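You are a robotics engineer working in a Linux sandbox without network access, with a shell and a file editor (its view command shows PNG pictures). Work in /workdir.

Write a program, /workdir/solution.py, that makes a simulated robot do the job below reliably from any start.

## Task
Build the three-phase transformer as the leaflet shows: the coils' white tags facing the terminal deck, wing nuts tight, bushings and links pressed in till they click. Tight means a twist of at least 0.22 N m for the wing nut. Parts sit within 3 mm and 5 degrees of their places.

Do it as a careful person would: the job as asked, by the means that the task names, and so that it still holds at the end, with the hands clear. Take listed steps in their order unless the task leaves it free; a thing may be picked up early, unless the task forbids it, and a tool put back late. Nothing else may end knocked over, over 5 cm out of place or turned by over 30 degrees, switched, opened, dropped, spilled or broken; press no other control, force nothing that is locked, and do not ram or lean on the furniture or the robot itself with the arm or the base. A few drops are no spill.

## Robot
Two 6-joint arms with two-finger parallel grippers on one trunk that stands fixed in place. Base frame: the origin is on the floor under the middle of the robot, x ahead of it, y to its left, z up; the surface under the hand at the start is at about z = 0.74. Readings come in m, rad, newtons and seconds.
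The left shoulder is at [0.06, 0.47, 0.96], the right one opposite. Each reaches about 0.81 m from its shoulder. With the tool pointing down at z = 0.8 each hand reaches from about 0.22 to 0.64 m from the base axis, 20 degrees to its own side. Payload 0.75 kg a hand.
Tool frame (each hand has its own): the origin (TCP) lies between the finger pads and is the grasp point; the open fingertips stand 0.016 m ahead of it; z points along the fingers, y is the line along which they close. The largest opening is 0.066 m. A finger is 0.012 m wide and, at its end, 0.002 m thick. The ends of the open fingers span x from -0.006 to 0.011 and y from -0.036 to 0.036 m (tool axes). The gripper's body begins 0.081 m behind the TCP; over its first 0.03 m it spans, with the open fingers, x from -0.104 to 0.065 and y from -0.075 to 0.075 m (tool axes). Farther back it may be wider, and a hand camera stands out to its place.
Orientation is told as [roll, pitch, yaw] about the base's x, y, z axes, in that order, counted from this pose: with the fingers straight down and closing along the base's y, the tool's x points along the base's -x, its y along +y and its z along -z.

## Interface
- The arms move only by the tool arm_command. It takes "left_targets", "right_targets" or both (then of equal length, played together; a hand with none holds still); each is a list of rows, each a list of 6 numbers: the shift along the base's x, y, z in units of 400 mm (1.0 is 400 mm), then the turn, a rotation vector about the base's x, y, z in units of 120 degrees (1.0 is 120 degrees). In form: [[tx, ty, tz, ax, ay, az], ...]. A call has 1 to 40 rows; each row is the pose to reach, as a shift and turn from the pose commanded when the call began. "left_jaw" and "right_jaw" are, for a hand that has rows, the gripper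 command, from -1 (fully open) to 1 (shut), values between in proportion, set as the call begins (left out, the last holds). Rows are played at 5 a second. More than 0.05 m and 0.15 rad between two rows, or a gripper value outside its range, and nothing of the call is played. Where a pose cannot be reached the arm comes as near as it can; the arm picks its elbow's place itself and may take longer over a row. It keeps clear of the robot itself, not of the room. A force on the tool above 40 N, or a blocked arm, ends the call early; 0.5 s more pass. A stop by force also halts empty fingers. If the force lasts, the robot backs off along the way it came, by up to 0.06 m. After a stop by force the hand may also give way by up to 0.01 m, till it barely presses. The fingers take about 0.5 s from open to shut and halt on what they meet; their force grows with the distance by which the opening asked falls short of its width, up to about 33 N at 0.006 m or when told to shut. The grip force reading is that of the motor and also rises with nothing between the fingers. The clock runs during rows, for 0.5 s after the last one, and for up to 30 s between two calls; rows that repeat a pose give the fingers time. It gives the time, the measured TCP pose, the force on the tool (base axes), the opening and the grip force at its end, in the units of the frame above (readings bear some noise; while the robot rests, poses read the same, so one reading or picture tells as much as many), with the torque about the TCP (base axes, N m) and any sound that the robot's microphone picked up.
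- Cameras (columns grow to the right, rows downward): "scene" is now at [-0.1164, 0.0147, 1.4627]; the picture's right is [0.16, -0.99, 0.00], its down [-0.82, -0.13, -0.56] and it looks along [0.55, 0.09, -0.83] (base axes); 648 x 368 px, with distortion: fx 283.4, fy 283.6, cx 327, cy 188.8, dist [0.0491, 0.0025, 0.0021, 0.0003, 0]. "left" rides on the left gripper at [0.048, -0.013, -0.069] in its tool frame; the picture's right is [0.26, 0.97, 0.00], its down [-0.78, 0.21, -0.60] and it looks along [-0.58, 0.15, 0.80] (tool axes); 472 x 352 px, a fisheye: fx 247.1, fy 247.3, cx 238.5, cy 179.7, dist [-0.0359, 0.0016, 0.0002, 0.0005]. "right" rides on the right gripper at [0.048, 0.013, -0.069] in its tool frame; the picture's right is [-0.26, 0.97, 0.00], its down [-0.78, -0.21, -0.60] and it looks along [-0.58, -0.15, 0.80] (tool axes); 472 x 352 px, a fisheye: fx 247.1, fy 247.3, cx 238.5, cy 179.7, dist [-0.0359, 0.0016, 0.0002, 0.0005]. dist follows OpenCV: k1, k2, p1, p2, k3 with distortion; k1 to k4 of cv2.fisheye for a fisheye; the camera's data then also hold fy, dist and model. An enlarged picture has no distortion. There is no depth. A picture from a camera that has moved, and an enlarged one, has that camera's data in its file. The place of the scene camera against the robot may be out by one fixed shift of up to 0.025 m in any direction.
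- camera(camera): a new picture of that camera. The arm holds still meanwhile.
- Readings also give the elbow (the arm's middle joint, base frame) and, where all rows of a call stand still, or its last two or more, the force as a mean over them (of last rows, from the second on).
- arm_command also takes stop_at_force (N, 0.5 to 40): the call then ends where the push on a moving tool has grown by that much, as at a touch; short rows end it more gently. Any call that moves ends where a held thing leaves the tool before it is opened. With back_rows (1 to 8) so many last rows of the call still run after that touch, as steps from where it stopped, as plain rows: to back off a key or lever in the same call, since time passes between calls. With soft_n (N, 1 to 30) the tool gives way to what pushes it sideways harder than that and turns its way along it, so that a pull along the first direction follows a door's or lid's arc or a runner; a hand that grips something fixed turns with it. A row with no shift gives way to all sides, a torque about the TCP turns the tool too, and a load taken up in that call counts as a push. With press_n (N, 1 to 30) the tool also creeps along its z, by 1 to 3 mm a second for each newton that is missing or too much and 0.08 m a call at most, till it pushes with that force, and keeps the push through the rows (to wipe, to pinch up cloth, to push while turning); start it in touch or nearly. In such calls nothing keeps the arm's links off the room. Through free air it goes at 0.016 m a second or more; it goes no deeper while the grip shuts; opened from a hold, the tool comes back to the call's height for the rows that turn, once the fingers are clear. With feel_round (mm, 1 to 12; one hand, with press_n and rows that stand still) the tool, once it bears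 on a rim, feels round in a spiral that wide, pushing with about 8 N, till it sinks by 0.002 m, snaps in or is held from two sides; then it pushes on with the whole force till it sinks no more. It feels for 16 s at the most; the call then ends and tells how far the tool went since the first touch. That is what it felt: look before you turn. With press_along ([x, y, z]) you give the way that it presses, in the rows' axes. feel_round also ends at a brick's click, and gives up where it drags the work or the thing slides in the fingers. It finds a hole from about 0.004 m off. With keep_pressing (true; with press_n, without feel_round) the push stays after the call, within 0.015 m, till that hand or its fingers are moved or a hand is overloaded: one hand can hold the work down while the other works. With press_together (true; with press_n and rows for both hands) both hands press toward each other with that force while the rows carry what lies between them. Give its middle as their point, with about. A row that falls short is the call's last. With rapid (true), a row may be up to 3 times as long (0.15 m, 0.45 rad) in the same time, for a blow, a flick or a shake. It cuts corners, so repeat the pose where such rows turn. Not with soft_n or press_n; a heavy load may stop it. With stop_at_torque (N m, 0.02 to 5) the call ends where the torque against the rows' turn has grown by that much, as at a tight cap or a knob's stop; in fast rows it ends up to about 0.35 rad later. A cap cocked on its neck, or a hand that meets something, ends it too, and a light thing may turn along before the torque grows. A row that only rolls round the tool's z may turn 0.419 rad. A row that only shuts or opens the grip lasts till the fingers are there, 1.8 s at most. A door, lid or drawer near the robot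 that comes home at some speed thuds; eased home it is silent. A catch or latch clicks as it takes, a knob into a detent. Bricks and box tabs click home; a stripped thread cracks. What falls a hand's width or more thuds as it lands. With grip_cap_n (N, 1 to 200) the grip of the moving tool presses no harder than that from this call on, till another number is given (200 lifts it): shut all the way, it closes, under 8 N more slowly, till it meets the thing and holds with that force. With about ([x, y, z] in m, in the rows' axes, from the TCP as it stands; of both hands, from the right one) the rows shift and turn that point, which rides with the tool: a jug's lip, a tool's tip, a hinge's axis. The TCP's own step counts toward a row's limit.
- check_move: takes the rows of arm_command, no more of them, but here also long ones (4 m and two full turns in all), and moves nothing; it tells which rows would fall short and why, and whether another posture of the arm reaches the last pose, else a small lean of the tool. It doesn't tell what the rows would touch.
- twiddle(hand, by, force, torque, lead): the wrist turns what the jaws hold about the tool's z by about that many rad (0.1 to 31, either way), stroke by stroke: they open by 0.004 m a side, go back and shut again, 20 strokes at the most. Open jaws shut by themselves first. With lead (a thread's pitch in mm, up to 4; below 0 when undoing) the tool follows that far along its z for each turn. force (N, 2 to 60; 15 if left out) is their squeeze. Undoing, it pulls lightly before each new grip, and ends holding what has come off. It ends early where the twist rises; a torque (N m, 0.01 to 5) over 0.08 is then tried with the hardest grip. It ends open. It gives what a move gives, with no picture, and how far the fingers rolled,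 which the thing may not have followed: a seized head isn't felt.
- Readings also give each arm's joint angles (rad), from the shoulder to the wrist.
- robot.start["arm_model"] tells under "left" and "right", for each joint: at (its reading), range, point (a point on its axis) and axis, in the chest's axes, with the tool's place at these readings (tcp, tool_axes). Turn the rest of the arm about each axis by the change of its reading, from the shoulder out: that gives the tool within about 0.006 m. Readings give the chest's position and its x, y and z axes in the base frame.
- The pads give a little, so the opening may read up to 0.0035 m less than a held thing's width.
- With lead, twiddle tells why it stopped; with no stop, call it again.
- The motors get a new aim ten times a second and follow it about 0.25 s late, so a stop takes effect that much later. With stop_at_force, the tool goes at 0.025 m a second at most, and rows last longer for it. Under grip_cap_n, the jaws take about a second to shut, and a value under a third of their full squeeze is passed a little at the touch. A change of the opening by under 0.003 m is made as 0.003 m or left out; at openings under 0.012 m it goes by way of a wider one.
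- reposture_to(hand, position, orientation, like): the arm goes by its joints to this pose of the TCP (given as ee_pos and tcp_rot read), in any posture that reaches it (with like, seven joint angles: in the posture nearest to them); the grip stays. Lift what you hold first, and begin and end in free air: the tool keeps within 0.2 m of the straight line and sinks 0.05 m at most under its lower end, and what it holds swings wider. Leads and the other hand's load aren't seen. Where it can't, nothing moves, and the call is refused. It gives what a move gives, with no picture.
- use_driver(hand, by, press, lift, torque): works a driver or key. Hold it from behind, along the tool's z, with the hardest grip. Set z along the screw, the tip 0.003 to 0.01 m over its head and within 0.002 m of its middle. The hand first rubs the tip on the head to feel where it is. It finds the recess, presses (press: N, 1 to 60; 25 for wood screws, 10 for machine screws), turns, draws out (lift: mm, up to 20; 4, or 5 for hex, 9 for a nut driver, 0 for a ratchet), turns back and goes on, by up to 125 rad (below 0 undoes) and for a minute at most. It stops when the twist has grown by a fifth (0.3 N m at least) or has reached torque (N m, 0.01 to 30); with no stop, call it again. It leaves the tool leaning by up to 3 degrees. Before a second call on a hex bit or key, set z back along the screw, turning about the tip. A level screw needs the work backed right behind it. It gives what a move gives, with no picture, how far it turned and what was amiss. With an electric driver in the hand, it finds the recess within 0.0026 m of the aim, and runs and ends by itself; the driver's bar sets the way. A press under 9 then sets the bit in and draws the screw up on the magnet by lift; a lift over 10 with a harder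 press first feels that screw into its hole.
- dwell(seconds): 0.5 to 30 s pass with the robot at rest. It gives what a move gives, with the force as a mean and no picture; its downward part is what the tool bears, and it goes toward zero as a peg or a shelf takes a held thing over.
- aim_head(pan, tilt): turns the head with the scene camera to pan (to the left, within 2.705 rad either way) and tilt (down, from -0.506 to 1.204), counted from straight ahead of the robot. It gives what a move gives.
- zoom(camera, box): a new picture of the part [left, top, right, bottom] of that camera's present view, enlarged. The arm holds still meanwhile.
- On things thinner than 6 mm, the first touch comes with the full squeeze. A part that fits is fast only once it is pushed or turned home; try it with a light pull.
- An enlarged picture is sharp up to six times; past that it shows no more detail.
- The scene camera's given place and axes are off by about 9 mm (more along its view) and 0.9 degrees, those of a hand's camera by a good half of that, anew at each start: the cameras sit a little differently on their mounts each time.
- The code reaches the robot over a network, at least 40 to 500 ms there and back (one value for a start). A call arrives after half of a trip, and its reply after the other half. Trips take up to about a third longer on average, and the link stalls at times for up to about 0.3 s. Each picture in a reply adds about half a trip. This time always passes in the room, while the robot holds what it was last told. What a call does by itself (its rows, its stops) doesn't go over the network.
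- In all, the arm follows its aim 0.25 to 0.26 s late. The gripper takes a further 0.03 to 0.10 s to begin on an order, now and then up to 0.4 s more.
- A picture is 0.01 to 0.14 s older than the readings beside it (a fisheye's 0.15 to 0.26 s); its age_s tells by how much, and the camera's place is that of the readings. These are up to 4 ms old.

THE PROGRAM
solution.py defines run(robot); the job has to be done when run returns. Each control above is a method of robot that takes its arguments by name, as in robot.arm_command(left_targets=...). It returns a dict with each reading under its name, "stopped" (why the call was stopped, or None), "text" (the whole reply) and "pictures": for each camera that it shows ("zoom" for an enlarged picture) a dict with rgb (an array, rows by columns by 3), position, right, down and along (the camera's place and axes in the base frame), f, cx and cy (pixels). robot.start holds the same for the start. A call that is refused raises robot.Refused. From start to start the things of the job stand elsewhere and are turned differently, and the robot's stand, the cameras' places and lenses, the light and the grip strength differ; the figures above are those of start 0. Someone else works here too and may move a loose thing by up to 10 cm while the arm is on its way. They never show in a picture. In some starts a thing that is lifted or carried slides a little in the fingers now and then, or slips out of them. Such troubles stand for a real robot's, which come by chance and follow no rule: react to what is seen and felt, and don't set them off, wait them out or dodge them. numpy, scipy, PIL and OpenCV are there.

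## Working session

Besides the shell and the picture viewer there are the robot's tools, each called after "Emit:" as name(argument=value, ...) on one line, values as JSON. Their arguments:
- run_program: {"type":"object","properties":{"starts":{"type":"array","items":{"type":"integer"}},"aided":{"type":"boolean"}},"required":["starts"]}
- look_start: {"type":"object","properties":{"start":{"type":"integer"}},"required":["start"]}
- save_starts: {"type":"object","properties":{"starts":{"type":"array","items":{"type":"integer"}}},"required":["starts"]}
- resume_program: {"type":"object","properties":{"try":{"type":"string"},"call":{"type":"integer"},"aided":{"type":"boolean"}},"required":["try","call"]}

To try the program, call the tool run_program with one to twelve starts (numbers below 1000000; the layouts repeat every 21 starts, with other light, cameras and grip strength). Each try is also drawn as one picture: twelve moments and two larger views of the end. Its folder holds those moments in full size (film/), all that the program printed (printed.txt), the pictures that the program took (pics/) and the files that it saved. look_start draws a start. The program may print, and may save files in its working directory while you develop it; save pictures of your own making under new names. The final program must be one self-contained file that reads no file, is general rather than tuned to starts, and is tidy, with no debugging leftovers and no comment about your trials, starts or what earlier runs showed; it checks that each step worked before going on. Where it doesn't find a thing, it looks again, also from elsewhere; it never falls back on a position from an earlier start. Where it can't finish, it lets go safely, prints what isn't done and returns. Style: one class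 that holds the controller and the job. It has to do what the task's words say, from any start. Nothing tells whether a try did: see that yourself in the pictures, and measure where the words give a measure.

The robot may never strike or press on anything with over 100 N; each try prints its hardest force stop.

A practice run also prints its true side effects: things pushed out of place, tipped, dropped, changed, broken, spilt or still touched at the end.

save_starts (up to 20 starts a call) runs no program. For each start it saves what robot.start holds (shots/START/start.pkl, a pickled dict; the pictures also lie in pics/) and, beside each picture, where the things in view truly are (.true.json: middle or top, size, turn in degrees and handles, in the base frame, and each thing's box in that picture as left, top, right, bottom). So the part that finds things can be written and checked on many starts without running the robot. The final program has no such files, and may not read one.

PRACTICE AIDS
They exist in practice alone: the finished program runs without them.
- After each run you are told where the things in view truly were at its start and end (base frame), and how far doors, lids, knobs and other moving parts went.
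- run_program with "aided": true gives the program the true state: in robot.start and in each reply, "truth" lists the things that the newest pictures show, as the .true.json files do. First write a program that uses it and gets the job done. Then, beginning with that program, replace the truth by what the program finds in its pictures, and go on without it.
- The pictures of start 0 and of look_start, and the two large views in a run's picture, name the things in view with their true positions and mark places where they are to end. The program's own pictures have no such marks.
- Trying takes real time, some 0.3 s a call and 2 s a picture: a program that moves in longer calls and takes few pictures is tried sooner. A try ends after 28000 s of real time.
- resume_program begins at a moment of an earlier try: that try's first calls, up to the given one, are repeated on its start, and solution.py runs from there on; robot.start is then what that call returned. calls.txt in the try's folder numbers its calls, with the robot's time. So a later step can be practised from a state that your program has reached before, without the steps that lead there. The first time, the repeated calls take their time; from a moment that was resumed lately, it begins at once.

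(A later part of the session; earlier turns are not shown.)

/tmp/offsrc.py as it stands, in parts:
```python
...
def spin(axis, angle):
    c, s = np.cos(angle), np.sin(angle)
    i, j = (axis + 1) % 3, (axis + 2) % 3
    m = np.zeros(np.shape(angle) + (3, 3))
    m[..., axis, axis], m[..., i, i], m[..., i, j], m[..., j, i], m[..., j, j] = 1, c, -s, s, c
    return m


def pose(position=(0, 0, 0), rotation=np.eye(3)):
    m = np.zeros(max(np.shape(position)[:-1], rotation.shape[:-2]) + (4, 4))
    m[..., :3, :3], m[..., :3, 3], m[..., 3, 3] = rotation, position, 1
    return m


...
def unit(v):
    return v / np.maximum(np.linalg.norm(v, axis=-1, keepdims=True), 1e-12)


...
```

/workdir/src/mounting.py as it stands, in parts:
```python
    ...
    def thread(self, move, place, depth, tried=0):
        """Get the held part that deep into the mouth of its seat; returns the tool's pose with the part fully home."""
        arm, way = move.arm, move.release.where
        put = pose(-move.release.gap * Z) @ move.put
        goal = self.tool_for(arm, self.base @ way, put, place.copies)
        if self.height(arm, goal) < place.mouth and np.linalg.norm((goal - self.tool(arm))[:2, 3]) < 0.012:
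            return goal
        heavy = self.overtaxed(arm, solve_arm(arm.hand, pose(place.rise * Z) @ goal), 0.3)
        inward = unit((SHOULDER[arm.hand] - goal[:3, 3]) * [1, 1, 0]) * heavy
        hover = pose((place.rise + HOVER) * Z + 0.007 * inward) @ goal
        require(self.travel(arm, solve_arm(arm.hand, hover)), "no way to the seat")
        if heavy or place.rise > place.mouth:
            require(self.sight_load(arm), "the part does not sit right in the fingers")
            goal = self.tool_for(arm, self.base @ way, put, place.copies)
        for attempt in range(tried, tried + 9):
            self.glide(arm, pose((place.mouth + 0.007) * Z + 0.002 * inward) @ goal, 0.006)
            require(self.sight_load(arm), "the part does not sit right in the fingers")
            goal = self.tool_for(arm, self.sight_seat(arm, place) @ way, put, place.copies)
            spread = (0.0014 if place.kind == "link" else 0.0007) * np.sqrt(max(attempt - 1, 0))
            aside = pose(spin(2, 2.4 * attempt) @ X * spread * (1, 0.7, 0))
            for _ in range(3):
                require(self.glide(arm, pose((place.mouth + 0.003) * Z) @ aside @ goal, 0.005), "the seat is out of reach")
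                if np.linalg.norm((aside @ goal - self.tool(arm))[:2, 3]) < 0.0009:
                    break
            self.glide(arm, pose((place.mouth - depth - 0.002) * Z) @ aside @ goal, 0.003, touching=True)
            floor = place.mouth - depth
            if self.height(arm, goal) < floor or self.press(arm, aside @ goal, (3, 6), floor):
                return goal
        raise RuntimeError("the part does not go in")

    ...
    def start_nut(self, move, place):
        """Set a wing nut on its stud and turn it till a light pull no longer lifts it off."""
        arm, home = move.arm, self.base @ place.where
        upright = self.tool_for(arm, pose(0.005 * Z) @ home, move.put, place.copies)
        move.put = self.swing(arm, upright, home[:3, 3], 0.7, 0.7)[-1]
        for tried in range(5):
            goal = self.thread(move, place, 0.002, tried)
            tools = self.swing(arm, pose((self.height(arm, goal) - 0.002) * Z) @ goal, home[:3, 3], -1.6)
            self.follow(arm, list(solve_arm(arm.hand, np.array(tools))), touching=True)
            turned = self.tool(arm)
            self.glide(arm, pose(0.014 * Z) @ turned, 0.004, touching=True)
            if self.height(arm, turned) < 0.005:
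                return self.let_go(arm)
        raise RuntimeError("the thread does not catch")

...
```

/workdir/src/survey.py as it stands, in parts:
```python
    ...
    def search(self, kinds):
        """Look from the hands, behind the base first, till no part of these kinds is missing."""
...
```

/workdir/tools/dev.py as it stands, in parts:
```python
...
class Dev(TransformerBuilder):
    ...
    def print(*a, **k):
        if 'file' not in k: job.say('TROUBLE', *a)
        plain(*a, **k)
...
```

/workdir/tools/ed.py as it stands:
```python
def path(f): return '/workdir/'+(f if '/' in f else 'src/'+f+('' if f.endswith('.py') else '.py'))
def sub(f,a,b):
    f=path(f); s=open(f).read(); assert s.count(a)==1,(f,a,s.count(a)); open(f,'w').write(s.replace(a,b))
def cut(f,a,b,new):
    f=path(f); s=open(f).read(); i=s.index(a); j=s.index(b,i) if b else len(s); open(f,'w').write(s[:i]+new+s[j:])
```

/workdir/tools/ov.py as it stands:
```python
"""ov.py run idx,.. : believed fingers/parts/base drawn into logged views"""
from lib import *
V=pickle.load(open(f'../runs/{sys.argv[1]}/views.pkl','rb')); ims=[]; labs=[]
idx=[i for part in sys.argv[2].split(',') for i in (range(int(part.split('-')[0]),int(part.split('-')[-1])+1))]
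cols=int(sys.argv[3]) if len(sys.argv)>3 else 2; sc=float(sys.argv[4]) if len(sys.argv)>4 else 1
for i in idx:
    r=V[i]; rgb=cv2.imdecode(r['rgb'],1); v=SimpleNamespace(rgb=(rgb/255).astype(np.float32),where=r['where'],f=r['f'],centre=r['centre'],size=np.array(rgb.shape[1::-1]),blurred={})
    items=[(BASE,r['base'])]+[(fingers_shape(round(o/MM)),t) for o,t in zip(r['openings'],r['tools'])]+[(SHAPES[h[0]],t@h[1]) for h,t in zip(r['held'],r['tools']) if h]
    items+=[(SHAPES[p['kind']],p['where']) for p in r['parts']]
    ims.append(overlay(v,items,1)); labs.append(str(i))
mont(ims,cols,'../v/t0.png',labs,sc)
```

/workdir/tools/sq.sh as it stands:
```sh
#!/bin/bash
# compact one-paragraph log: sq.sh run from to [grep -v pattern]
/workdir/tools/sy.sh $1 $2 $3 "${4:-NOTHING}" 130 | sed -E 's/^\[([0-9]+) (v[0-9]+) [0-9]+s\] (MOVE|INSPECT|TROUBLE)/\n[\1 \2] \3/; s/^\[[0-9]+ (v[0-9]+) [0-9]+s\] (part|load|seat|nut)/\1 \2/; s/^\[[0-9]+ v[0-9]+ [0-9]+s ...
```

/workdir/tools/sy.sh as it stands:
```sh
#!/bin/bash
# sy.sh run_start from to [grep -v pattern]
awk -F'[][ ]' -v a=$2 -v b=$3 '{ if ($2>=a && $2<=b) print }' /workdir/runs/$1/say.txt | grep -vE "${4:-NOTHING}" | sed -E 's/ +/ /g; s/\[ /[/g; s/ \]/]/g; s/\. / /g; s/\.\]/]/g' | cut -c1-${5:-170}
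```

```bash
cd /workdir/tools && ./sq.sh 045_start117 0 60 | head -c 4500; grep -a PULL ../runs/045_start117/say.txt
```

```text
[0 v-1 1222s] RESUMED 044_start117 651; 
[0 v-1 1222s] MOVE nut right seat d0 L0 2.7 [463 -354 748] h-28t14 h90t75F [565 -48 873] w36 a0 M7.1/12.2; v0 part nut 0.76/109 [-3.3 -0.7 -1.2] [-0.3 -0.3 -0.4]; g [-2.3 -1.7 -0.2] [-1 2 -3] F [-2 -0 1] w52.8; v1 part nut 0.78/106 [-0.1 0.4 -0.1] [-0.4 -0.2 -0.2]; g [-2.5 1.7 -1.3] [1 6 3] F [-3 -1 2] w52.8; g [3.3 0 1.7] [-2 -6 -3] F [-2 -1 -2] w52.8; shut w 34.8 g 32.9 T [0.04 -0.02 -0.02]; g [1.1 -2 -0.5] [1 -2 -7] F [2 0 -3] w34.8; v2 load True 0.67 4 [-0.9 -0.1 0.4] [-0.3 -0.2 0.9]; g [-1.4 0.2 -4] [-2 3 0] F [2 1 2] w34.8; v3 load True 0.76 4 [0.1 -0 -0.2] [-0.2 -0 -0]; v4 seat 0.59/53 [-1.5 -1.3 -0.9] [-0.1 0 -0.1]; g [-0.5 1.2 -0.9] [-2 4 2] F [-6 -2 0] w34.8; g [-0.7 0.8 0.7] [-0 1 2] F [9 3 -3] w34.8; g [-1.7 0.2 -3] [-3 6 -0] F [2 1 0] w34.8; g [-0 0.6 1.6] [-2 -0 -2] F [-7 -3 1] w34.8; g [0.8 0.4 2.4] [3 5 -5] F [6 2 -3] w34.8; PULL 0.01 0.07 h 7.1 8.4 rise 16.4 [6.2 2.1 -2.9]; g [-2.8 0.4 -3.2] [-0 2 8] F [2 1 0] w34.8; v7 load True 0.72 4 [-0 -0 0.1] [0.3 0 0.1]; v8 seat 0.58/57 [-1 -1.2 -1.4] [-0.1 0.1 -0]; g [1.4 1 3.3] [3 -9 -2] F [2 1 1] w34.8; g [-2.5 -0.2 -3.3] [-4 10 3] F [-2 -1 1] w34.8; g [-0.2 0.7 2] [3 2 1] F [-4 -1 0] w34.8; g [-0 0.4 2] [3 -1 1] F [-5 -2
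 1] w34.8; g [-0.2 0.3 3] [3 -3 3] F [3 2 -3] w34.8; PULL 0.35 0.35000000000000003 h 7.5 10.6 rise 17.0 [2.8 2.1 -2.8]; g [-1.2 0.8 0.8] [6 -9 6] F [1 0 0] w34.8; v11 load True 0.75 4 [0.1 0 -0.1] [-0.2 0 -0.1]; v12 seat 0.59/55 [-1.5 -1.6 -0.9] [-0 -0.1 -0.1]; g [-0.7 0.9 -0] [-2 1 5] F [-0 0 1] w34.8; g [-0.1 0.7 2.2] [0 -2 2] F [8 3 -3] w34.8; g [0.2 0 -1.1] [-2 5 2] F [-5 -2 3] w34.8; g [-0.6 -0.4 -13] [-15 17 1] F [16 13 -10] w34.9; PULL 0.7 0.7000000000000001 h 4.4 4.7 rise 1.0 [15.5 12.9 -9.5]; g [0.8 1.8 1.5] [6 -4 3] F [4 3 -3] w52.8; checkpoint nut on; sweep right 108 ['h94t45', 'h40t45', 'h-14t45']; g [-1.1 -0.3 -6.4] [-5 10 -4] F [-4 -3 0] w47.8; v15 nut True 0.87 yaw 147 z 5.2 []; g [-0.6 1.7 -3.4] [-1 6 1] F [4 3 1] w47.8; g [0.2 1.1 5.5] [7 -5 4] F [9 5 -1] w47.8; g [-0.3 0 -4.3] [-1 -1 -2] F [-3 -3 -0] w47.8; v16 nut True 0.81 yaw 147 z 5.1 []; g [-0.4 -0.6 -9.6] [-2 11 4] F [-7 -4 1] w47.8; g [1.8 -0.9 0.7] [-4 4 -4] F [5 3 -2] w47.8; g [-0.2 -1.2 3.4] [3 -11 9] F [10 4 -1] w47.8; 
[22 v6 1256s] PULL 0.01 0.07 h 7.1 8.4 rise 16.4 [ 6.2  2.1 -2.9]
[34 v10 1269s] PULL 0.35 0.35000000000000003 h 7.5 10.6 rise 17.0 [ 2.8  2.1 -2.8]
[45 v14 1282s] PULL 0.7 0.7000000000000001 h 4.4 4.7 rise 1.0 [15.5 12.9 -9.5]
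```

```bash
cd /workdir/tools && sed -i 's/for tried in range(5):/for tried in range(8):/' ../src/mounting.py; f(){ ./sq.sh $1 $2 $3 | tr -d '\n' | sed -E 's/ \[[-0-9 ]+\] F \[[-0-9 ]+\] w[0-9.]+//g; s/push [0-9]+ \[[^]]*\]; //g' | cut -c1-${4:-2500}; echo; echo; }; f 044_start137 1340 1470 3500; f 039_start112 990 1110 2500
```

```text
v282 part bushing 0.68/231 [-0.4 0.3 0.7] [0.1 0 0]; g [0.3 -0.2 0.1]; shut w 24.8 g 33.1 T [0.12 -0.03 -0.03]; g [-1.3 -0.6 -1.2]; v283 load True 0.58 4 [-0.2 0 -0.1] [0 -0 -0]; g [-0.6 -1.4 -2.4]; v284 load True 0.44 8 [-1 -0.4 1.1] [0.2 -0 -0.3]; v285 seat 0.60/220 [-1.7 0.2 -0.5] [0.1 -0.1 -0.1]; g [0.9 -0.4 -0.3]; g [0.3 -1.6 -0.5]; g [1.5 0 -1.1]; g [0.8 -0.5 0.9]; press from 9.1;  ['heard: snap'] ; press True to 1.3; g [1.8 -0.2 2.2]; [1363 v286] INSPECT bushing True 0.58 [-0.2 0.1 0.4] [-0.1 1.2 0] []; [1363 v286] MOVE bushing left seat d0 L0 2.8 [322 527 753] h79t38F h15t55 [507 95 762] w26 a0 M4.8/12.2; v287 part bushing 0.71/222 [0.1 -3.3 -2.6] [1.7 -1 -0.3]; g [1.1 -1.1 0.1]; v288 part bushing 0.67/251 [-0.3 -0.6 0.7] [-0.3 0.2 -0.1]; g [-2 0.9 -0.1]; shut w 24.6 g 33.5 T [0.02 -0.06 -0.08]; g [0.2 -0.7 -0.4]; v289 load True 0.56 4 [-1.5 -0.1 -0.2] [0.3 -0 -0.5]; g [-0.3 -0.2 -0.5]; v290 load True 0.49 8 [0 -0 0] [-0.1 -0 0.2]; v291 seat 0.66/135 [0.1 0.4 -1.9] [-0.5 0.5 -0.4]; g [0 -1.8 1.9]; g [1 -2 1.6]; g [0.3 -1.9 1.3]; g [0.4 -2.3 4.7]; press from 12.9; press False to 13.1; g [0.4 -0.4 0.1]; v292 load True 0.51 8 [0 -0.1 -0.1] [-0 -0 0]; v293 seat 0.67/138 [0.5 0.6 -1.6] [-0.5 0.4 -0.4]; g [0.4 -1.4 1.7]; g [0.3 -1.3 1.3]; g [0.3 -0.6 0.8]; g [0.5 -1.7 4.5]; press from 12.7; press False to 12.9; g [0.2 -0.3 0.1]; v294 load True 0.51 8 [-0 -0 0] [-0 -0 0.1]; v295 seat 0.67/137 [0.3 0.3 -1.9] [-0.5 0.4 -0.5]; g [0.5 1.6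 -0.3]; g [1 -0.1 0.5]; g [0.8 0.5 1.2]; g [0.9 -0.9 4.8]; press from 13.0; press False to 13.2; g [-0.3 -0.9 -0.7]; v296 load True 0.5 8 [-0 0 -0] [-0 -0 0.1]; v297 seat 0.63/128 [0.2 0.5 -1.8] [-0.5 0.5 -0.5]; g [-0.1 -0.1 1.7]; g [0.9 -0.6 4.6]; press from 12.8; press False to 12.9; g [1.5 1.4 1.6]; v298 load True 0.53 8 [-0 -0 -0] [-0 -0 0.1]; v299 seat 0.68/135 [0.2 0.5 -1.6] [-0.5 0.4 -0.4]; g [-0.2 -0.9 -0.2]; g [-0.4 1.1 -1.1]; g [-0.2 0.1 -0.9]; g [0.1 -1 4.1]; press from 12.3; press False to 11.9; g [-0.8 -0.1 -2.2]; v300 load True 0.47 8 [-1.5 0.4 1.7] [-0.3 -0.1 0.4]; v301 seat 0.61/125 [0.2 0.6 -1.6] [-0.5 0.5 -0.4]; g [0.3 0.1 2.5]; g [-0.1 0.1 4.2]; press from 12.4; press False to 12.2; g [1.4 -0.5 2.2]; v302 load True 0.51 8 [1.5 -0.4 -1.7] [0.2 0 -0.3]; v303 seat 0.67/140 [0.2 0.5 -2] [-0.5 0.4 -0.4]; g [-0.9 -0.3 -0.2]; g [-0.8 0.1 -0.9]; g [0.8 -1.3 4.9]; press from 13.1; press False to 13.2; g [-0.1 0.9 -0.9]; v304 load True 0.49 8 [-0 0 -0] [-0.1 0 0.1]; v305 seat 0.62/127 [0.3 0.5 -1.6] [-0.5 0.5 -0.4]; g [0.1 2.6 -0.8]; g [0.2 2.4 -2]; g [-0.9 1.5 -1]; g [-1.2 -0.3 2.6]; press from 10.8; press False to 10.7; g [-0.4 1 -2.4]; v306 load True 0.49 8 [0 0 -0.1] [-0.2 0 0.3]; v307 seat 0.60/122 [0.4 0.6 -1.8] [-0.5 0.5 -0.4]; g [-0.9 -0.7 -0.7]; g [-0.6 -0.2 -1.5]; g [0.2 -0.8 4.7]; press from 12.9; press False to 13.1; g [0.9 -0.5 0.5]; [1467 v307] TROUBLE bushing: the part does not go in; put away, strength 12.2; v308 load True 0.57 4 [-0 0.1 0.1] [0.3 1 -0.4]; g [-0.3 1.9 -0.3]; 


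v197 load True 0.48 8 [0.2 0.1 -0.3] [0.2 -0 -0.4]; v198 seat 0.62/204 [-1.7 0.9 -0] [0.2 0.1 0.1]; g [0.2 -0.6 1.5]; g [-0.8 -0.7 -1.3]; press from 6.9;  ['heard: snap'] ; press True to 0.7; g [-0.9 0.7 -0.1]; [1004 v199] INSPECT bushing True 0.57 [-0.2 0.1 0.4] [0.3 1.2 -0] []; [1004 v199] MOVE bushing right seat d0 L0 2.7 [603 -268 753] h2t26F h-1t65 [506 -16 762] w26 a0 M9.2/12.2; v200 part bushing 0.73/233 [-1.6 1.4 -0] [0.1 -1.2 -0.3]; g [-1.5 1 -0.8]; v201 part bushing 0.63/209 [0.2 -0.5 0] [0 -0 -0.1]; g [0.2 -0.6 0.4]; shut w 24.8 g 32.7 T [-0.05 0.11 -0.04]; g [2.2 0.5 2.1]; v202 load True 0.55 8 [-1.8 0 -0.5] [-0.1 -0.4 0.2]; g [-0.9 -2.3 -3.8]; v203 load True 0.47 8 [0.2 0 -0.3] [-0 0.2 0.1]; v204 seat 0.67/137 [-0.1 -0.4 -0.6] [-0.2 -0.1 -0.4]; g [-1 -1.5 -1.9]; g [-0.8 -1.3 -1.4]; g [-0.8 -1.2 -2.2]; g [0.9 1 5.1]; press from 13.3; press False to 13.3; g [-0.2 -2 1]; v205 load True 0.51 8 [-0 -0 0] [-0 0 0]; v206 seat 0.68/138 [-0.1 -0.3 -0.4] [-0.1 0 -0.3]; g [-1.1 -3.8 -3.1]; g [-0.5 -2.9 -2.9]; g [0.4 -0.3 0.1]; g [1.1 1.7 4.8]; press from 13.0; press False to 13.0; g [-0.2 -1 -5.2]; v207 load True 0.48 8 [-0.4 -0.1 0.4] [0.1 -0.2 -0.3]; v208 seat 0.66/137 [0.2 -0.4 -0.7] [-0.1 -0.1 -0.4]; g [0 0.1 0.9]; g [-0.9 1.6 4.3]; press from 12.5; press False to 12.4; g [0.2 0.7 1.6]; v209 load True 0.51 8 [0.3 0.1 -0.4] [-0.1 1 0.2]; v210 seat 0.67/140 [-0.2 -0.5 -0.7] [-0.1 -0 -0.3]; g [0 -1.8 -2.6]; g [0.7 -2.3 -0.8]; g [1.2 -0.4 1.2]; g [1.7 0.9 5.1]; press from 13.3; press False to 13.5; g [-0.3 -1.6 -1.1]; v211 load True 0.48 8 [-0 0 0] [0 0 -0]; v212 seat 0.66/141 [0.1 -0.2 -0.7] [-0.1 -0 -0.3]; g [-0.1 -1.7 -1.9]; g [0 -1.4 -2.4]; g [0.2 -1.3 -0.6]; g [0.5 -0.2 5]; press from 13.2; press False to 13.7; g [-0.5 -0.6 -0.9]; v213 load True 0.5 8 [-0 -0 0] [0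 0 -0.1]; v214 seat 0.66/142 [0.1 -0.4 -0.8] [-0.1 -0.1 -0.3]; g [-0.4 1.1 0.4]; g [-0.4 0.7 -0.8]; g [0.6 1.1 5.3]; press from 13.5; press False to 13.5; g [1.1 -0.1 0.2]; v215 load True 0.51 8 [-0 -0 -0] [-0 0 0]; v216 seat 0.65/135 [-0 -0.3 -0.7] [-0.1 -0.1 -0.3]; g [0.8 -1.8 -1.5]; g [-0.8 -0.7 -0.7]; g [-0.7 1 0.1]; g [-0.8 1.1 4.9]; press from 13.1; press False to 13.1; g [0.2 1.9 2]; v217 load True 0.52 8 [-0.1 0.1 0.1] [-0.2 0 0.4]; v218 seat 0.65/148 [-0.3 -0.5 -0.6] [-0.1 -0 -0.3]; g [0.7 1.8 2.4]; g [-0.1 0 -0.2]; g [0.9 0.4 5]; press from 13.2; press False to 13.5; g [0.4 -0.5 -2]; v219 load True 0.5 8 [0.1 -0.2 -0.1] [0.2 0 -0.5]; v220 seat 0.65/138 [0.3 -0.4 -0.6] [-0.1 -0.1 -
```

```bash
cd /workdir/tools && cat > s29.py <<'E'
import glob,re,collections,numpy as np
S=collections.defaultdict(list)
for d in sorted(glob.glob('/workdir/runs/03[2-9]_start*/')+glob.glob('/workdir/runs/044_start*/')):
    L=open(d+'say.txt').read().split('\n')
    for i,l in enumerate(L):
        if ' MOVE ' in l and ' seat ' in l:
            seq=[];end=''
            for m in L[i+1:]:
                if 'MOVE' in m or 'TROUBLE' in m or 'INSPECT' in m: end=m; break
                seq.append(m)
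            n=sum('   seat ' in m for m in seq)
            if not n: continue
            w=l.split(); kind=w[4]; put=re.findall(r'h-?\d+t\d+F?',l)[1]; t=put.split('t')[1]
            if kind in('green','yellow','red'): kind='outer'
            S[kind,t].append(f"{n}{'X' if 'go in' in end else 'c' if 'click' in end else ''}")
for k in sorted(S):
    c=collections.Counter(S[k]); print(k,' '.join(f'{a}:{b}' for a,b in sorted(c.items())))
E
python3 s29.py
```

```text
('bushing', '25') 1:5
('bushing', '45') 1:7 2:2
('bushing', '55') 1:40 2:5 3:8 5:2 9X:3
('bushing', '55F') 1:13 2:3 3:3 4:1 5:1
('bushing', '65') 1:8 2:1 3:1 4:2 5:1 9X:1
('bushing', '75') 1:6 2:1 3:1 4:1 5:3 8:1
('inner', '15') 1:2
('inner', '25') 1:17 2:2
('inner', '35') 1:23
('inner', '35F') 1:16 2:2 3:1
('inner', '45') 1:11
('inner', '45F') 1:37 2:2
('inner', '5') 1:1
('inner', '55') 1:3 2:1
('inner', '55F') 1:8
('inner', '65') 1:2
('inner', '75') 1:5
('link', '55') 1:32 2:2 3:1 3c:1 4:1 6:1 9X:2
('link', '55F') 1:13 2:3 3:2 4:1 6:1
('link', '65') 1:6
('link', '75') 1:9 11X:1 2:2 4:2 9X:2
('nut', '35F') 2:1
('nut', '55') 1:18 2:1 5:2
('nut', '55F') 1:15 3:2 5:1
('nut', '65') 1:7
('nut', '65F') 1:12 2:2 5:1
('nut', '75') 1:7 2:1 4:1
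('nut', '75F') 1:4 2:1
('outer', '25') 1:9
('outer', '25F') 1:1
('outer', '35') 1:33 2:1
('outer', '35F') 1:17 2:4 3:2
('outer', '45') 1:14 2:2
('outer', '45F') 1:15 2:3
('outer', '55') 1:3
('outer', '55F') 1:9 2:1
('outer', '65') 1:2 2:2
('outer', '65F') 1:2
('outer', '75') 1:8 2:3
('outer', '75F') 1:1
('ring', '15') 1:3
('ring', '25') 1:19 2:1
('ring', '25F') 1:1
('ring', '35') 1:23 2:1
('ring', '35F') 1:1
('ring', '45') 1:54 2:2 3:1
('ring', '55') 1:27 2:3
('yoke', '29F') 2:1 4:1
('yoke', '35') 1:2
('yoke', '35F') 1:2
('yoke', '40F') 1:1
('yoke', '45') 1:8 2:3 3:1 4:1
('yoke', '47') 1:1
('yoke', '55') 1:16 2:2
('yoke', '56') 1:1
```

```bash
cd /workdir/tools && cat > s30.py <<'E'
import glob,re,collections,numpy as np
import cv2
S=collections.defaultdict(list)
for d in sorted(glob.glob('/workdir/runs/03[2-9]_start*/')+glob.glob('/workdir/runs/044_start*/')):
    L=open(d+'say.txt').read().split('\n')
    for i,l in enumerate(L):
        if ' MOVE ' in l and ' seat ' in l and l.split()[4] in('bushing','link'):
            seq=[];end=''
            for m in L[i+1:]:
                if 'MOVE' in m or 'TROUBLE' in m or 'INSPECT' in m: end=m; break
                seq.append(m)
            n=sum('   seat ' in m for m in seq); P=[m for m in seq if ' push ' in m]
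            if not n or 'INSPECT' not in end or not P: continue
            put=re.findall(r'h(-?\d+)t(\d+F?)',l)[1]; h=np.radians(int(put[0]))
            e=np.array([[float(x) for x in re.search(r'push \S+ \[([^\]]*)\]',m).group(1).split()] for m in P[-3:]]).mean(0)
            S[l.split()[4],put[1]].append((e[0]*np.cos(h)+e[1]*np.sin(h),-e[0]*np.sin(h)+e[1]*np.cos(h),e[2],n))
for k in sorted(S):
    a=np.array(S[k]); print(k,len(a),'mean',a.mean(0).round(1),'sd',a.std(0).round(1),'multi:',' '.join(f'({x:.1f},{y:.1f})x{n:.0f}' for x,y,z,n in a if n>2))
E
python3 s30.py
```

```text
('bushing', '25') 5 mean [-1.2  0.1  1.3  1. ] sd [0.6 0.3 0.7 0. ] multi: 
('bushing', '45') 9 mean [0.1 0.1 0.8 1.2] sd [0.4 0.5 0.7 0.4] multi: 
('bushing', '55') 55 mean [0.4 0.2 1.4 1.5] sd [0.8 0.6 0.9 1. ] multi: (2.1,-0.3)x3 (-0.3,0.4)x3 (1.3,0.4)x5 (0.2,0.2)x5 (0.3,0.2)x3 (1.4,0.4)x3 (-1.1,0.9)x3 (-0.2,-0.2)x3 (-0.7,-0.0)x3 (0.2,-0.4)x3
('bushing', '55F') 21 mean [ 0.4 -0.1  1.4  1.8] sd [0.8 1.2 0.9 1.2] multi: (0.7,-1.8)x4 (1.0,1.2)x5 (2.2,1.0)x3 (-1.1,0.5)x3 (1.0,1.4)x3
('bushing', '65') 13 mean [1.1 0.3 1.6 2. ] sd [1.5 0.7 0.7 1.4] multi: (0.0,0.3)x3 (2.9,-0.2)x4 (-1.0,-0.1)x4 (-0.8,0.6)x5
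('bushing', '75') 13 mean [0.1 0.1 1.8 2.9] sd [1.3 0.6 1.4 2.2] multi: (1.9,-0.1)x8 (0.4,0.5)x4 (2.3,0.5)x3 (-0.9,0.7)x5 (1.2,-0.1)x5 (-1.7,-0.3)x5
('link', '55') 37 mean [ 1.8 -0.2  0.4  1.3] sd [0.9 0.4 1.  1. ] multi: (3.2,0.2)x6 (3.3,-0.6)x3 (2.8,-0.6)x4
('link', '55F') 20 mean [ 1.4 -0.4 -0.4  1.8] sd [1.1 1.3 1.3 1.3] multi: (3.1,-1.4)x6 (1.9,0.5)x4 (0.9,-1.6)x3 (3.9,0.0)x3
('link', '65') 6 mean [ 2.3 -0.6  1.2  1. ] sd [0.9 0.1 0.6 0. ] multi: 
('link', '75') 13 mean [ 2.5 -0.4  2.   1.6] sd [0.7 0.2 0.7 1.1] multi: (3.5,-0.5)x4 (2.5,-0.1)x4
```

```bash
cd /workdir/runs && ls 044_start119 | grep -v ckpt; grep -ah "INSPECT link" 02[5-9]*/say.txt 031*/say.txt | cut -d']' -f2- | cut -c1-150 | head -12; grep -ah "INSPECT bushing" 031*/say.txt | cut -d']' -f2- | cut -c1-150 | head -4;  grep -ah "MOVE link.*seat" 02[5-9]*/say.txt 031*/say.txt | cut -c1-150 | head -12; grep -ah "INSPECT link" 044*/say.txt | cut -d']' -f2- | cut -c1-70 | head -8
```

```text
calls.txt
film
film.png
log.pkl
pics
printed.txt
say.txt
solution.py
views.pkl
 INSPECT link True 0.64 [-0.2  0.2 -0.1] [-0.  -1.8  0.1] [('TRUE', [472, -46, 780], 90.0, 0)]
 INSPECT link True 0.59 [-0.1  0.2 -0.3] [-0.9 -1.3  0.3] []
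 INSPECT link True 0.64 [-0.2  0.2 -0.1] [-0.  -1.7  0.1] [('TRUE', [472, -46, 780], 90.0, 0)]
 INSPECT link True 0.59 [-0.1  0.2 -0.3] [-0.9 -1.2  0.3] []
 INSPECT link True 0.61 [ 0.1 -0.3 -0.3] [-0.7 -2.3 -1. ] [('TRUE', [472, 154, 780], 90.0, 0)]
 INSPECT link True 0.58 [-0.1  0.8 -0.4] [3.1 0.1 2.1] []
 INSPECT link True 0.6 [ 0.1 -0.4 -0.4] [-0.6 -2.1 -1. ] [('TRUE', [472, 154, 780], 90.0, 0)]
 INSPECT link True 0.57 [-0.1  0.8 -0.4] [ 3. -0.  2.] []
 INSPECT link True 0.65 [-0.1 -0.  -0.1] [-0.4 -1.4 -0.2] [('TRUE', [522, 4, 780], 90.0, 0)]
 INSPECT link True 0.67 [ 0.   0.1 -0.5] [-0.5 -0.5 -0.4] []
 INSPECT link True 0.65 [-0.1 -0.1 -0.1] [-0.5 -1.4 -0.3] [('TRUE', [522, 4, 780], 90.0, 0)]
 INSPECT link True 0.68 [-0.1  0.2 -0.3] [-0.5 -0.7 -0.4] []
 INSPECT bushing True 0.6 [-0.2  0.   0.5] [0.1 0.9 0. ] [('TRUE', [556, -30, 789], 180.0, 0)]
 INSPECT bushing True 0.6 [-0.2 -0.1  0.2] [-0.1  1.1 -0. ] [('TRUE', [556, 38, 789], -164.0, 0)]
 INSPECT bushing True 0.6 [-0.2  0.1  0.3] [ 0.   0.8 -0. ] [('TRUE', [556, -98, 789], 167.0, 0)]
 INSPECT bushing True 0.65 [-0.2  0.   0.4] [0.1 1.  0. ] [('TRUE', [556, -30, 789], 180.0, 0)]
[872 v247 2019s] MOVE link right seat d0 L0 2.7 [ 594. -416.  747.] h73t45 h-0t45F [468. -50. 772.] w36 a0 M9.1/12.2
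[900 v253 2070s] MOVE link right seat d0 L0 3.0 [ 399. -221.  747.] h59t16F h-0t75 [ 468. -118.  772.] w36 a0 M6.7/12.2
[1030 v264 1929s] MOVE link left seat d0 L0 2.7 [360. 102. 747.] h64t44 h-0t45F [478. 154. 772.] w36 a0 M9.6/12.2
[1076 v275 2015s] MOVE link left seat d0 L0 2.9 [ 320. -160.  748.] h-60t38 h-0t55F [478.  86. 772.] w36 a0 M10.5/12.2
[1431 v342 2941s] MOVE link right seat d0 L0 2.6 [ 458. -439.  748.] h111t47 h-0t45F [522.   3. 772.] w36 a0 M8.2/12.2
[1474 v353 3027s] MOVE link right seat d0 L0 2.6 [ 400. -199.  748.] h-88t46 h-0t45F [522. -65. 772.] w36 a0 M9.3/12.2
[832 v231 1656s] MOVE link left seat d0 L0 2.7 [342. 100. 748.] h-151t45 h-0t45F [469.  53. 772.] w36 a0 M9.0/12.2
[1152 v289 2127s] MOVE link right seat d0 L0 2.7 [ 595. -416.  747.] h73t54 h-0t35F [468. -50. 772.] w36 a0 M9.2/12.2
[1227 v311 2219s] MOVE link right seat d0 L0 3.0 [ 399. -222.  747.] h59t16F h-0t75 [468. -50. 772.] w36 a0 M6.7/12.2
[1277 v322 2312s] MOVE link right seat d0 L0 2.7 [ 339. -101.  748.] h-59t48 h-0t45F [ 468. -118.  772.] w36 a0 M9.4/12.2
[1042 v245 2026s] MOVE link right seat d0 L0 3.7 [ 412. -617.  747.] h-33t15F h-1t75 [ 472. -152.  772.] w36 a0 M6.0/12.2
[1083 v261 2097s] MOVE link right seat d0 L0 2.8 [403.  21. 747.] h122t34 h-1t55F [ 472. -152.  772.] w36 a0 M10.2/12.2
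 INSPECT link True 0.63 [-0.2 -0.  -0.3] [-0.3 -0.9  1.1] []
 INSPECT link True 0.62 [-0.1  0.1 -0.2] [-1.1 -1.4  0.1] []
 INSPECT link True 0.63 [-0.2 -0.1 -0.3] [-0.3 -0.9  1.1] []
 INSPECT link True 0.62 [-0.1  0.1 -0.2] [-1.  -1.4  0.1] []
 INSPECT link True 0.64 [-0.2 -0.  -0.2] [-0.2 -0.8 -1.5] []
 INSPECT link True 0.64 [-0.1 -0.  -0.2] [-0.9 -0.8 -0.9] []
 INSPECT link True 0.64 [-0.2 -0.  -0.2] [-0.2 -0.8 -1.4] []
 INSPECT link True 0.64 [ 0.1 -0.  -0.4] [-0.8 -0.7 -0.9] []
```

```bash
cd /workdir/tools && cat > e_.py <<'E'
from ed import *
sub('mounting','for attempt in range(tried, tried + 9):','for attempt in range(tried, tried + 14):')
sub('mounting','''            spread = (0.0014 if place.kind == "link" else 0.0007) * np.sqrt(max(attempt - 1, 0))
            aside = pose(spin(2, 2.4 * attempt) @ X * spread * (1, 0.7, 0))
''','''            sight = -unit(goal[:3, :3] @ arm.lens[:3, 3])
            spot = spin(2, 2.4 * (attempt - 1)) @ X * 0.0014 * np.sqrt(attempt) * (1, 0.4 + 0.5 * sight[2] ** 2, 0)
            aside = pose(spin(2, np.arctan2(sight[1], sight[0])) @ spot)
''')
E
python3 e_.py; cat > f.sh <<'E'
#!/bin/bash
./sq.sh $1 $2 $3 | tr -d '\n' | sed -E 's/g (\[[^]]*\]) \[[-0-9 ]+\] F (\[[-0-9 ]+\]) w[0-9.]+/g\1F\2/g; s/push [0-9.]+ \[[^]]*\] \[[^]]*\] F \[[^]]*\] w[0-9.]+; //g' | cut -c1-${4:-2500}; echo; echo
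E
chmod +x f.sh; ./f.sh 044_start117 345 380 2200; ./f.sh 044_start124 565 600 2200; grep -a "stopped in" ../runs/044_start124/say.txt | cut -c1-260
```

```text
g[-1.4 1.2 0.8]F[0 0 -3]; g[0.2 -1.6 -1]F[1 1 -2]; v104 part yoke 0.81/168 [2.1 1.3 1.3] [0.1 0.1 0.2]; [357 v104] MOVE yoke right seat d19 L5 11.7 [538 -452 751] h-30t55 h87t55 [565 20 871] w24 a0 M10.1/12.2; v105 part yoke 0.57/198 [-1 -0.5 -1.9] [-0 0.4 -0.1]; g[-3.1 0.8 -0.6]F[-2 -0 1]; v106 part yoke 0.41/198 [1 1.5 0.9] [0.1 -0.8 1.8]; g[0.2 0.7 -1.2]F[-2 -1 2]; shut w 23.7 g 32.9 T [0.1 0.2 -0.02]; g[3.9 -2.5 5.1]F[3 1 -10]; v108 load False 0.35 10 [0 -0 0] [0 0 0]; [368 v108] TROUBLE yoke: the part does not sit right in the fingers; put away, strength 12.2; v110 load True 0.76 6 [0.4 -0.2 0.2] [0.8 0 -0.2]; g[0.6 0.4 1]F[-1 -1 -3]; g[0.2 1.1 1.7]F[-4 -3 -2]; g[2.1 -0.3 -1.3]F[2 3 -3]; v111 part yoke 0.55/198 [1.4 1.5 1.2] [0.3 0.1 -0.9]; g[1.4 -0.9 -1.5]F[2 2 -3]; 


g[-0 -0.7 -0.3]F[3 0 -3]; g[-0.3 -2.7 0.6]F[4 0 -3]; v152 part yoke 0.89/190 [-1 -1.3 -0.2] [-0.2 0.3 -0.6]; [579 v152] MOVE yoke right seat d0 L0 6.4 [562 -481 751] h-18t45 h89t45 [575 -35 852] w24 a0 M10.6/12.2; v153 part yoke 0.73/198 [3.7 0.7 0.7] [-0.2 -0.3 0.1]; g[-1.8 1.6 -0.7]F[-3 1 1]; v154 part yoke 0.60/198 [-0 -0.3 0.1] [0.1 -0 0.1]; g[-0.1 -0.2 0.9]F[-2 0 2]; shut w 23.8 g 33.4 T [-0.11 0.13 -0.08]; g[0.3 -3.1 0.2]F[3 1 -9]; v156 load False 0.31 10 [-0 0 -0] [0 0 0]; [589 v156] TROUBLE yoke: the part does not sit right in the fingers; put away, strength 12.2; v158 load True 0.5 10 [1.9 -0.3 -0] [0.7 0.6 -0]; g[0.6 0.4 -0.6]F[-3 -1 -4]; g[0.2 0.5 0.4]F[-2 -1 -4]; g[1.8 0 -0.9]F[0 0 -3]; v159 part yoke 0.79/198 [0.1 -1.4 0.7] [-0.2 -0.6 0.2]; g[0.6 -0.6 0.3]F[0 0 -2]; 


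[1044 v219 1806s]    robot: arm_command ['stopped in row 3 (left hand): the force on the tool passed its limit at 47 N (the readings are from after the stop); the commanded pose is now the measured one'] stopped in row 3 (left hand): the force on the tool pass
[1071 v222 1839s]    robot: arm_command ['stopped in row 3 (left hand): the force on the tool passed its limit at 50 N (the readings are from after the stop); the commanded pose is now the measured one'] stopped in row 3 (left hand): the force on the tool pass
[1162 v239 2003s]    robot: arm_command ['stopped in row 2 (right hand): the held thing left the tool; the commanded pose is now the measured one'] stopped in row 2 (right hand): the held thing left the tool; the commanded pose is now the measured one
```

```bash
cd /workdir/tools && ./sq.sh 044_start124 1015 1110 | tr -d '\n' | cut -c1-3800; python3 ov.py 044_start124 155,156,217,218,219,220,221,222 4 0.8
```

```text
stroke 96 tight False twists [0.16 0.45 0.11 -0.07 -0.34 0.1 0.13 0.09 0.15 0.34] calls 11 dz 0.9; v218 nut True 0.71 yaw 93 z -1.3 []; g [1.1 0.1 0.6] [-3 -4 1] F [4 -5 -2] w47.6; shut w 35.0 g 33.7 T [-0.07 -0.14 -0.1]; stroke 96 tight False twists [-0.09 0.39 0.42 0.14 -0.14 -0.08 0.13 0.1 0.23 0.17 0.22] calls 12 dz -0.3; v219 nut True 0.84 yaw 102 z -1.3 []; g [0.2 -1.4 3.2] [-3 -3 -1] F [-4 3 1] w47.6; g [0.7 -1 2.5] [-2 -5 -2] F [6 -9 -0] w47.6; g [-0.8 -0.5 -1.6] [1 5 -3] F [5 -8 -1] w47.6; shut w 34.7 g 32.9 T [0.19 0.17 0.2];  ['stopped in row 3 (left hand): the force on the tool passed its limit at 47 N (the readings ; stroke 96 tight False twists [0.2 0.35 0.4 0.23 0.21 -0.02 0.04 -0.39] calls 9 dz -3.7; v220 nut True 0.83 yaw 127 z -0.6 []; g [0.1 0.4 5.2] [6 -7 -5] F [0 0 -2] w47.6; g [-0.3 -0.7 2.5] [-4 -2 4] F [-1 1 1] w47.6; g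 [-1.2 -1.4 -0.5] [7 -3 -12] F [0 -0 1] w47.6; shut w 14.3 g 33.3 T [0.13 0.07 -0.02]; stroke 54 tight False twists [-0.02 0.04 0.11 0.23 0.22 0.21 0.1] calls 8 dz -1.3; v221 nut True 0.86 yaw 102 z -1.5 []; g [2 -2 7.6] [-14 -15 6] F [7 -7 0] w47.6; g [0.6 -1.2 2.9] [-2 -5 -3] F [5 -5 -1] w47.6; g [-1.5 0.3 -4.4] [0 6 0] F [2 -1 -1] w47.6; v222 nut True 0.83 yaw 102 z -0.8 []; g [0.3 0.2 -1.9] [2 -1 3] F [-2 1 1] w47.6; shut w 33.6 g 33.1 T [-0.06 0.12 -0.03];  ['stopped in row 3 (left hand): the force on the tool passed its limit at 50 N (the readings ; stroke 96 tight False twists [-0.01 0.22 0.16 0.06] calls 6 dz -3.9; v223 nut True 0.88 yaw 143 z -0.6 []; g [-0.4 1 -0.9] [8 6 7] F [-2 3 1] w48.3; shut w 14.7 g 33.3 T [0.18 0.14 0.01]; stroke 66 tight False twists [0.02 0.03 0.09 0.22 0.23 0.25] calls 9 dz -1.5; v224 nut True 0.82 yaw 101 z -1.4 []; g [1 1.1 1.2] [1 -3 7] F [-2 2 2] w47.6; shut w 34.7 g 32.7 T [0.05 0.11 0.08]; stroke 96 tight True twists [0.1 0.51] calls 3 dz 0.4; v225 nut True 0.81 yaw 92 z -0.7 []; g [0.7 0.3 2.1] [-1 -3 3] F [3 -2 -2] w47.6; [1094 v226] INSPECT nut True 0.92 [0.1 -0 -0.5] [0.3 0.4 91.8] []; [1094 v226] MOVE nut right relay 5.6 [590 -198 748] h14t35 h150t35 [370 -5 748] w36 a0 M9.3/12.2; v227 part nut 0.82/106 [-0.5 -0.7 -1.3] [-0.3 -0.2 -0]; g [0.7 0.8 -0.7] [-2 1 4] F [-3 -1 2] w52.8; v228 part nut 0.76/104 [0.7 -0.6 0.8] [0.4 0 -0.4]; g [-1.2 -0.4 -0.1] [-0 1 -2] F [-3 -2 2] w52.8; shut w 34.7 g 32.7 T [0.01 0.04 -0.02]; g [1.3 0.8 0.5] [7 -2 -4] F [4 1 -3] w34.7; v229 load True 0.7 4 [0.8 -0 0.3] [0.2 -0 0.2]; v230 load True 0.78 4 [-0 -0 0] [-0 -0.2 -0.1]; g [0.2 -2 -2.4] [-8 3 -2] F [-3 -5 1] w34.7; g [2.1 -0.5 1.4] [-1 -8 -4] F [-2 -3 1] w34.7; g [-0.5 0.4 1.6] [1 -3 -2] F [0 1 -3] w52.8; 
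```

View /workdir/v/t0.png

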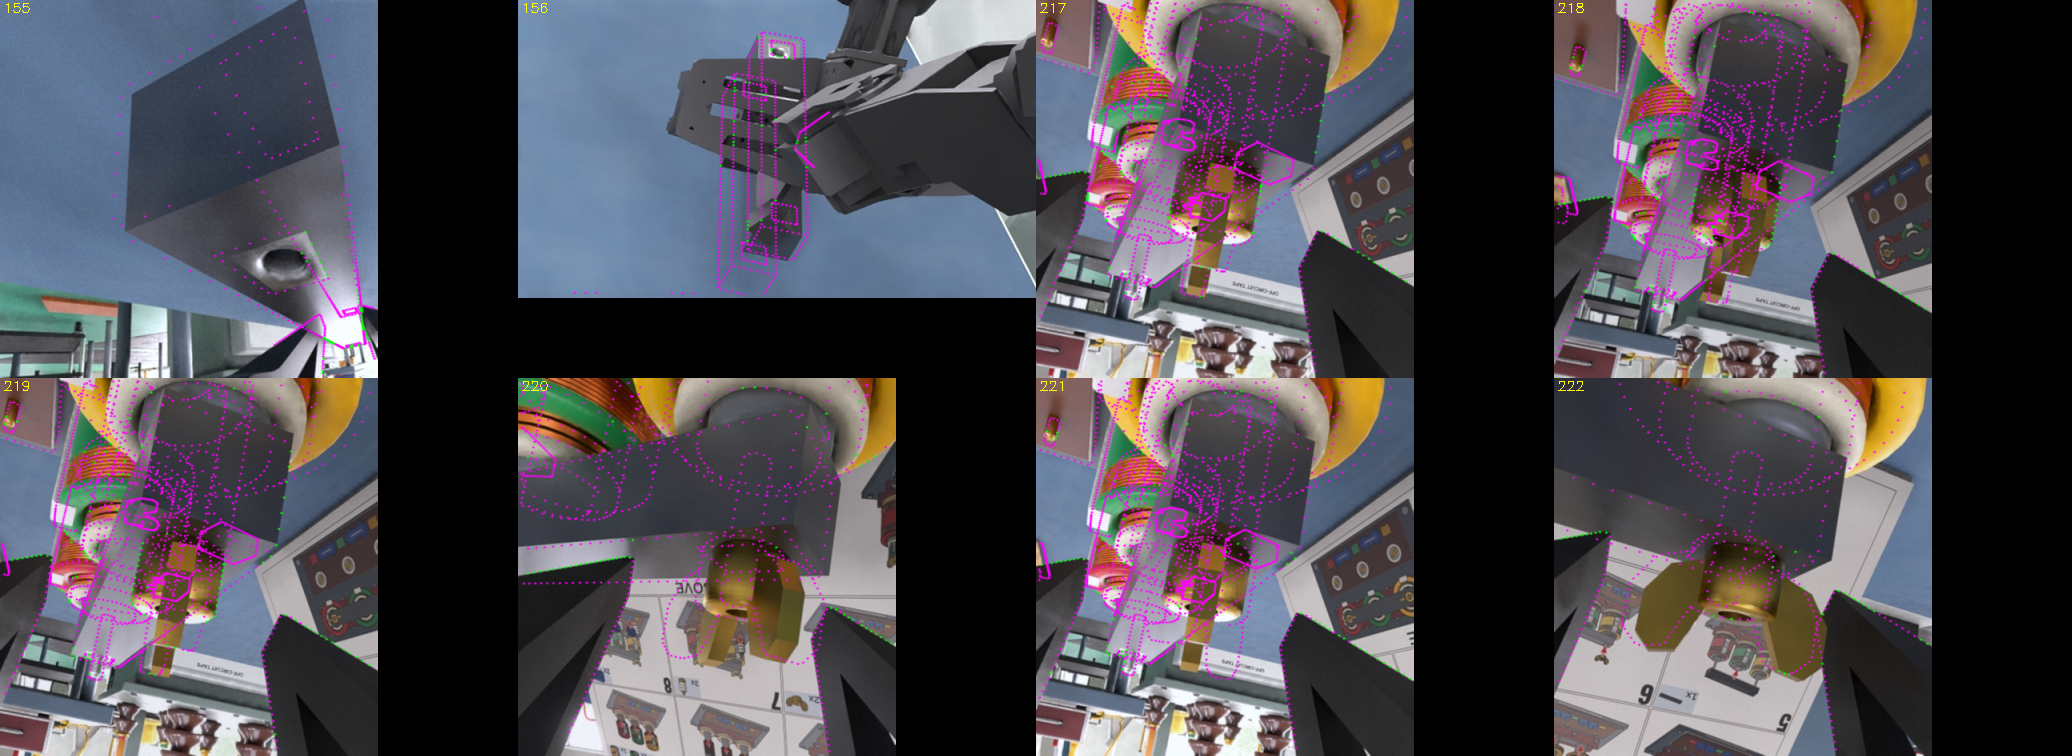

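```bash
cd /workdir/tools && cat > s31.py <<'E'
import glob,re,numpy as np
rows=[];run_max=[];run_med=[]
for d in sorted(glob.glob('/workdir/runs/039_start*/')+glob.glob('/workdir/runs/044_start*/')+glob.glob('/workdir/runs/033_start*/')):
    L=open(d+'say.txt').read().split('\n'); S=[]; y=None
    for l in L:
        if re.search(r'\]\s+nut (True|False)',l): w=l.split(); y=(int(w[w.index('yaw')+1]),float(w[w.index('z')+1]))
        if 'shut w' in l: wd=float(l.split('shut w')[1].split()[0])
        if '  stroke ' in l: S.append((y,wd,[float(x) for x in re.search(r'twists \[([^\]]*)\]',l).group(1).split()],'tight True' in l))
        if 'INSPECT nut' in l and S:
            run=[t for yy,_,T,_ in S if yy[1]>1.5 for t in T[1:]] or [0]
            hot=[f"y{yy[0]}w{wd:.0f}:{max(T):.2f}{'T' if t else ''}" for yy,wd,T,t in S if max(T)>0.3]
            rows.append(f"{d.split('start')[-1][:-1]} n{len(S)} run {np.median(run):.2f}/{max(run):.2f} {' '.join(hot)} >y{y[0]}"); S=[]
for i in range(0,len(rows),2): print(' | '.join(rows[i:i+2]))
E
python3 s31.py
```

```text
14 n30 run 0.09/0.16 y157w33:0.63T >y96 | 14 n13 run 0.08/0.14 y166w15:0.46T >y86
16 n26 run 0.08/0.16 y9w14:0.40 y9w33:0.44T >y116 | 16 n15 run 0.08/0.13 y167w15:0.55T >y37
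17 n31 run 0.07/0.17 y161w33:0.45T >y106 | 17 n12 run 0.08/0.15 y165w15:0.54T >y177
18 n29 run 0.06/0.14 y120w15:0.72T >y101 | 18 n12 run 0.06/0.11 y158w15:0.52T >y12
19 n20 run 0.10/0.19 y69w15:0.52T >y118 | 19 n13 run 0.10/0.16 y169w15:0.47T >y15
20 n29 run 0.07/0.14 y177w35:0.42 y112w15:0.62T >y105 | 20 n13 run 0.06/0.12 y162w12:0.50T >y94
105 n29 run 0.10/0.17 y157w15:0.54T >y80 | 105 n12 run 0.08/0.14 y162w15:0.55T >y2
106 n15 run 0.06/0.11 y165w3:0.47 y45w15:0.55T >y40 | 106 n12 run 0.07/0.17 y141w15:0.47T >y179
107 n13 run 0.07/0.14 y97w15:0.53T >y176 | 107 n18 run 0.10/0.18 y0w14:0.52T >y128
108 n28 run 0.10/0.20 y179w35:0.58T >y162 | 108 n13 run 0.09/0.15 y158w15:0.37 y168w34:0.57T >y158
110 n19 run 0.09/0.14 y103w35:0.47T >y90 | 110 n13 run 0.07/0.15 y173w13:0.55T >y170
112 n25 run 0.10/0.17 y165w32:0.45T >y22 | 112 n13 run 0.06/0.14 y163w15:0.57T >y1
113 n18 run 0.08/0.15 y70w15:0.43T >y113 | 113 n19 run 0.08/0.16 y1w35:0.54T >y84
114 n20 run 0.08/0.17 y70w15:0.75T >y42 | 114 n19 run 0.11/0.19 y11w35:0.33 y146w14:0.60T >y97
115 n29 run 0.10/0.15 y159w33:0.46T >y110 | 115 n13 run 0.06/0.12 y159w14:0.51T >y99
117 n14 run 0.09/0.40 y100w32:0.40 y103w14:0.56T >y133 | 117 n2 run 0.15/0.26  >y136
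119 n29 run 0.09/0.16 y179w35:0.44 y107w15:0.57T >y101 | 119 n13 run 0.08/0.17 y165w15:0.48T >y86
120 n31 run 0.09/0.15 y175w35:0.38 y100w15:0.46T >y98 | 120 n13 run 0.06/0.16 y163w15:0.52T >y85
121 n29 run 0.10/0.18 y169w15:0.31 y117w15:0.36 y117w15:0.41 y140w15:0.42T >y114 | 121 n15 run 0.08/0.21 y169w14:0.53T >y34
122 n28 run 0.07/0.15 y160w33:0.51T >y92 | 122 n12 run 0.07/0.13 y140w15:0.51T >y0
123 n27 run 0.07/0.13 y172w34:0.54T >y106 | 123 n13 run 0.06/0.10 y64w15:0.54T >y15
124 n29 run 0.08/0.16 y84w3:0.35 y102w35:0.35 y97w35:0.44 y101w35:0.45 y93w35:0.42 y102w35:0.40 y101w35:0.51T >y92 | 124 n14 run 0.10/0.18 y170w14:0.38 y171w32:0.61T >y161
125 n28 run 0.08/0.18 y162w33:0.50T >y106 | 132 n19 run 0.09/0.16 y107w34:0.36 y164w15:0.51T >y155
132 n22 run 0.09/0.15 y2w35:0.43 y101w15:0.56T >y99 | 137 n15 run 0.10/0.17 y95w15:0.54T >y111
137 n34 run 0.10/0.17 y157w15:0.33 y12w35:0.33 y12w35:0.38 y7w35:0.39 y10w35:0.32 y38w15:0.31 y11w35:0.39 y7w35:0.33 y11w34:0.36 y7w35:0.44 y12w35:0.34 y7w35:0.41 y7w35:0.34 y7w35:0.47T >y0
```

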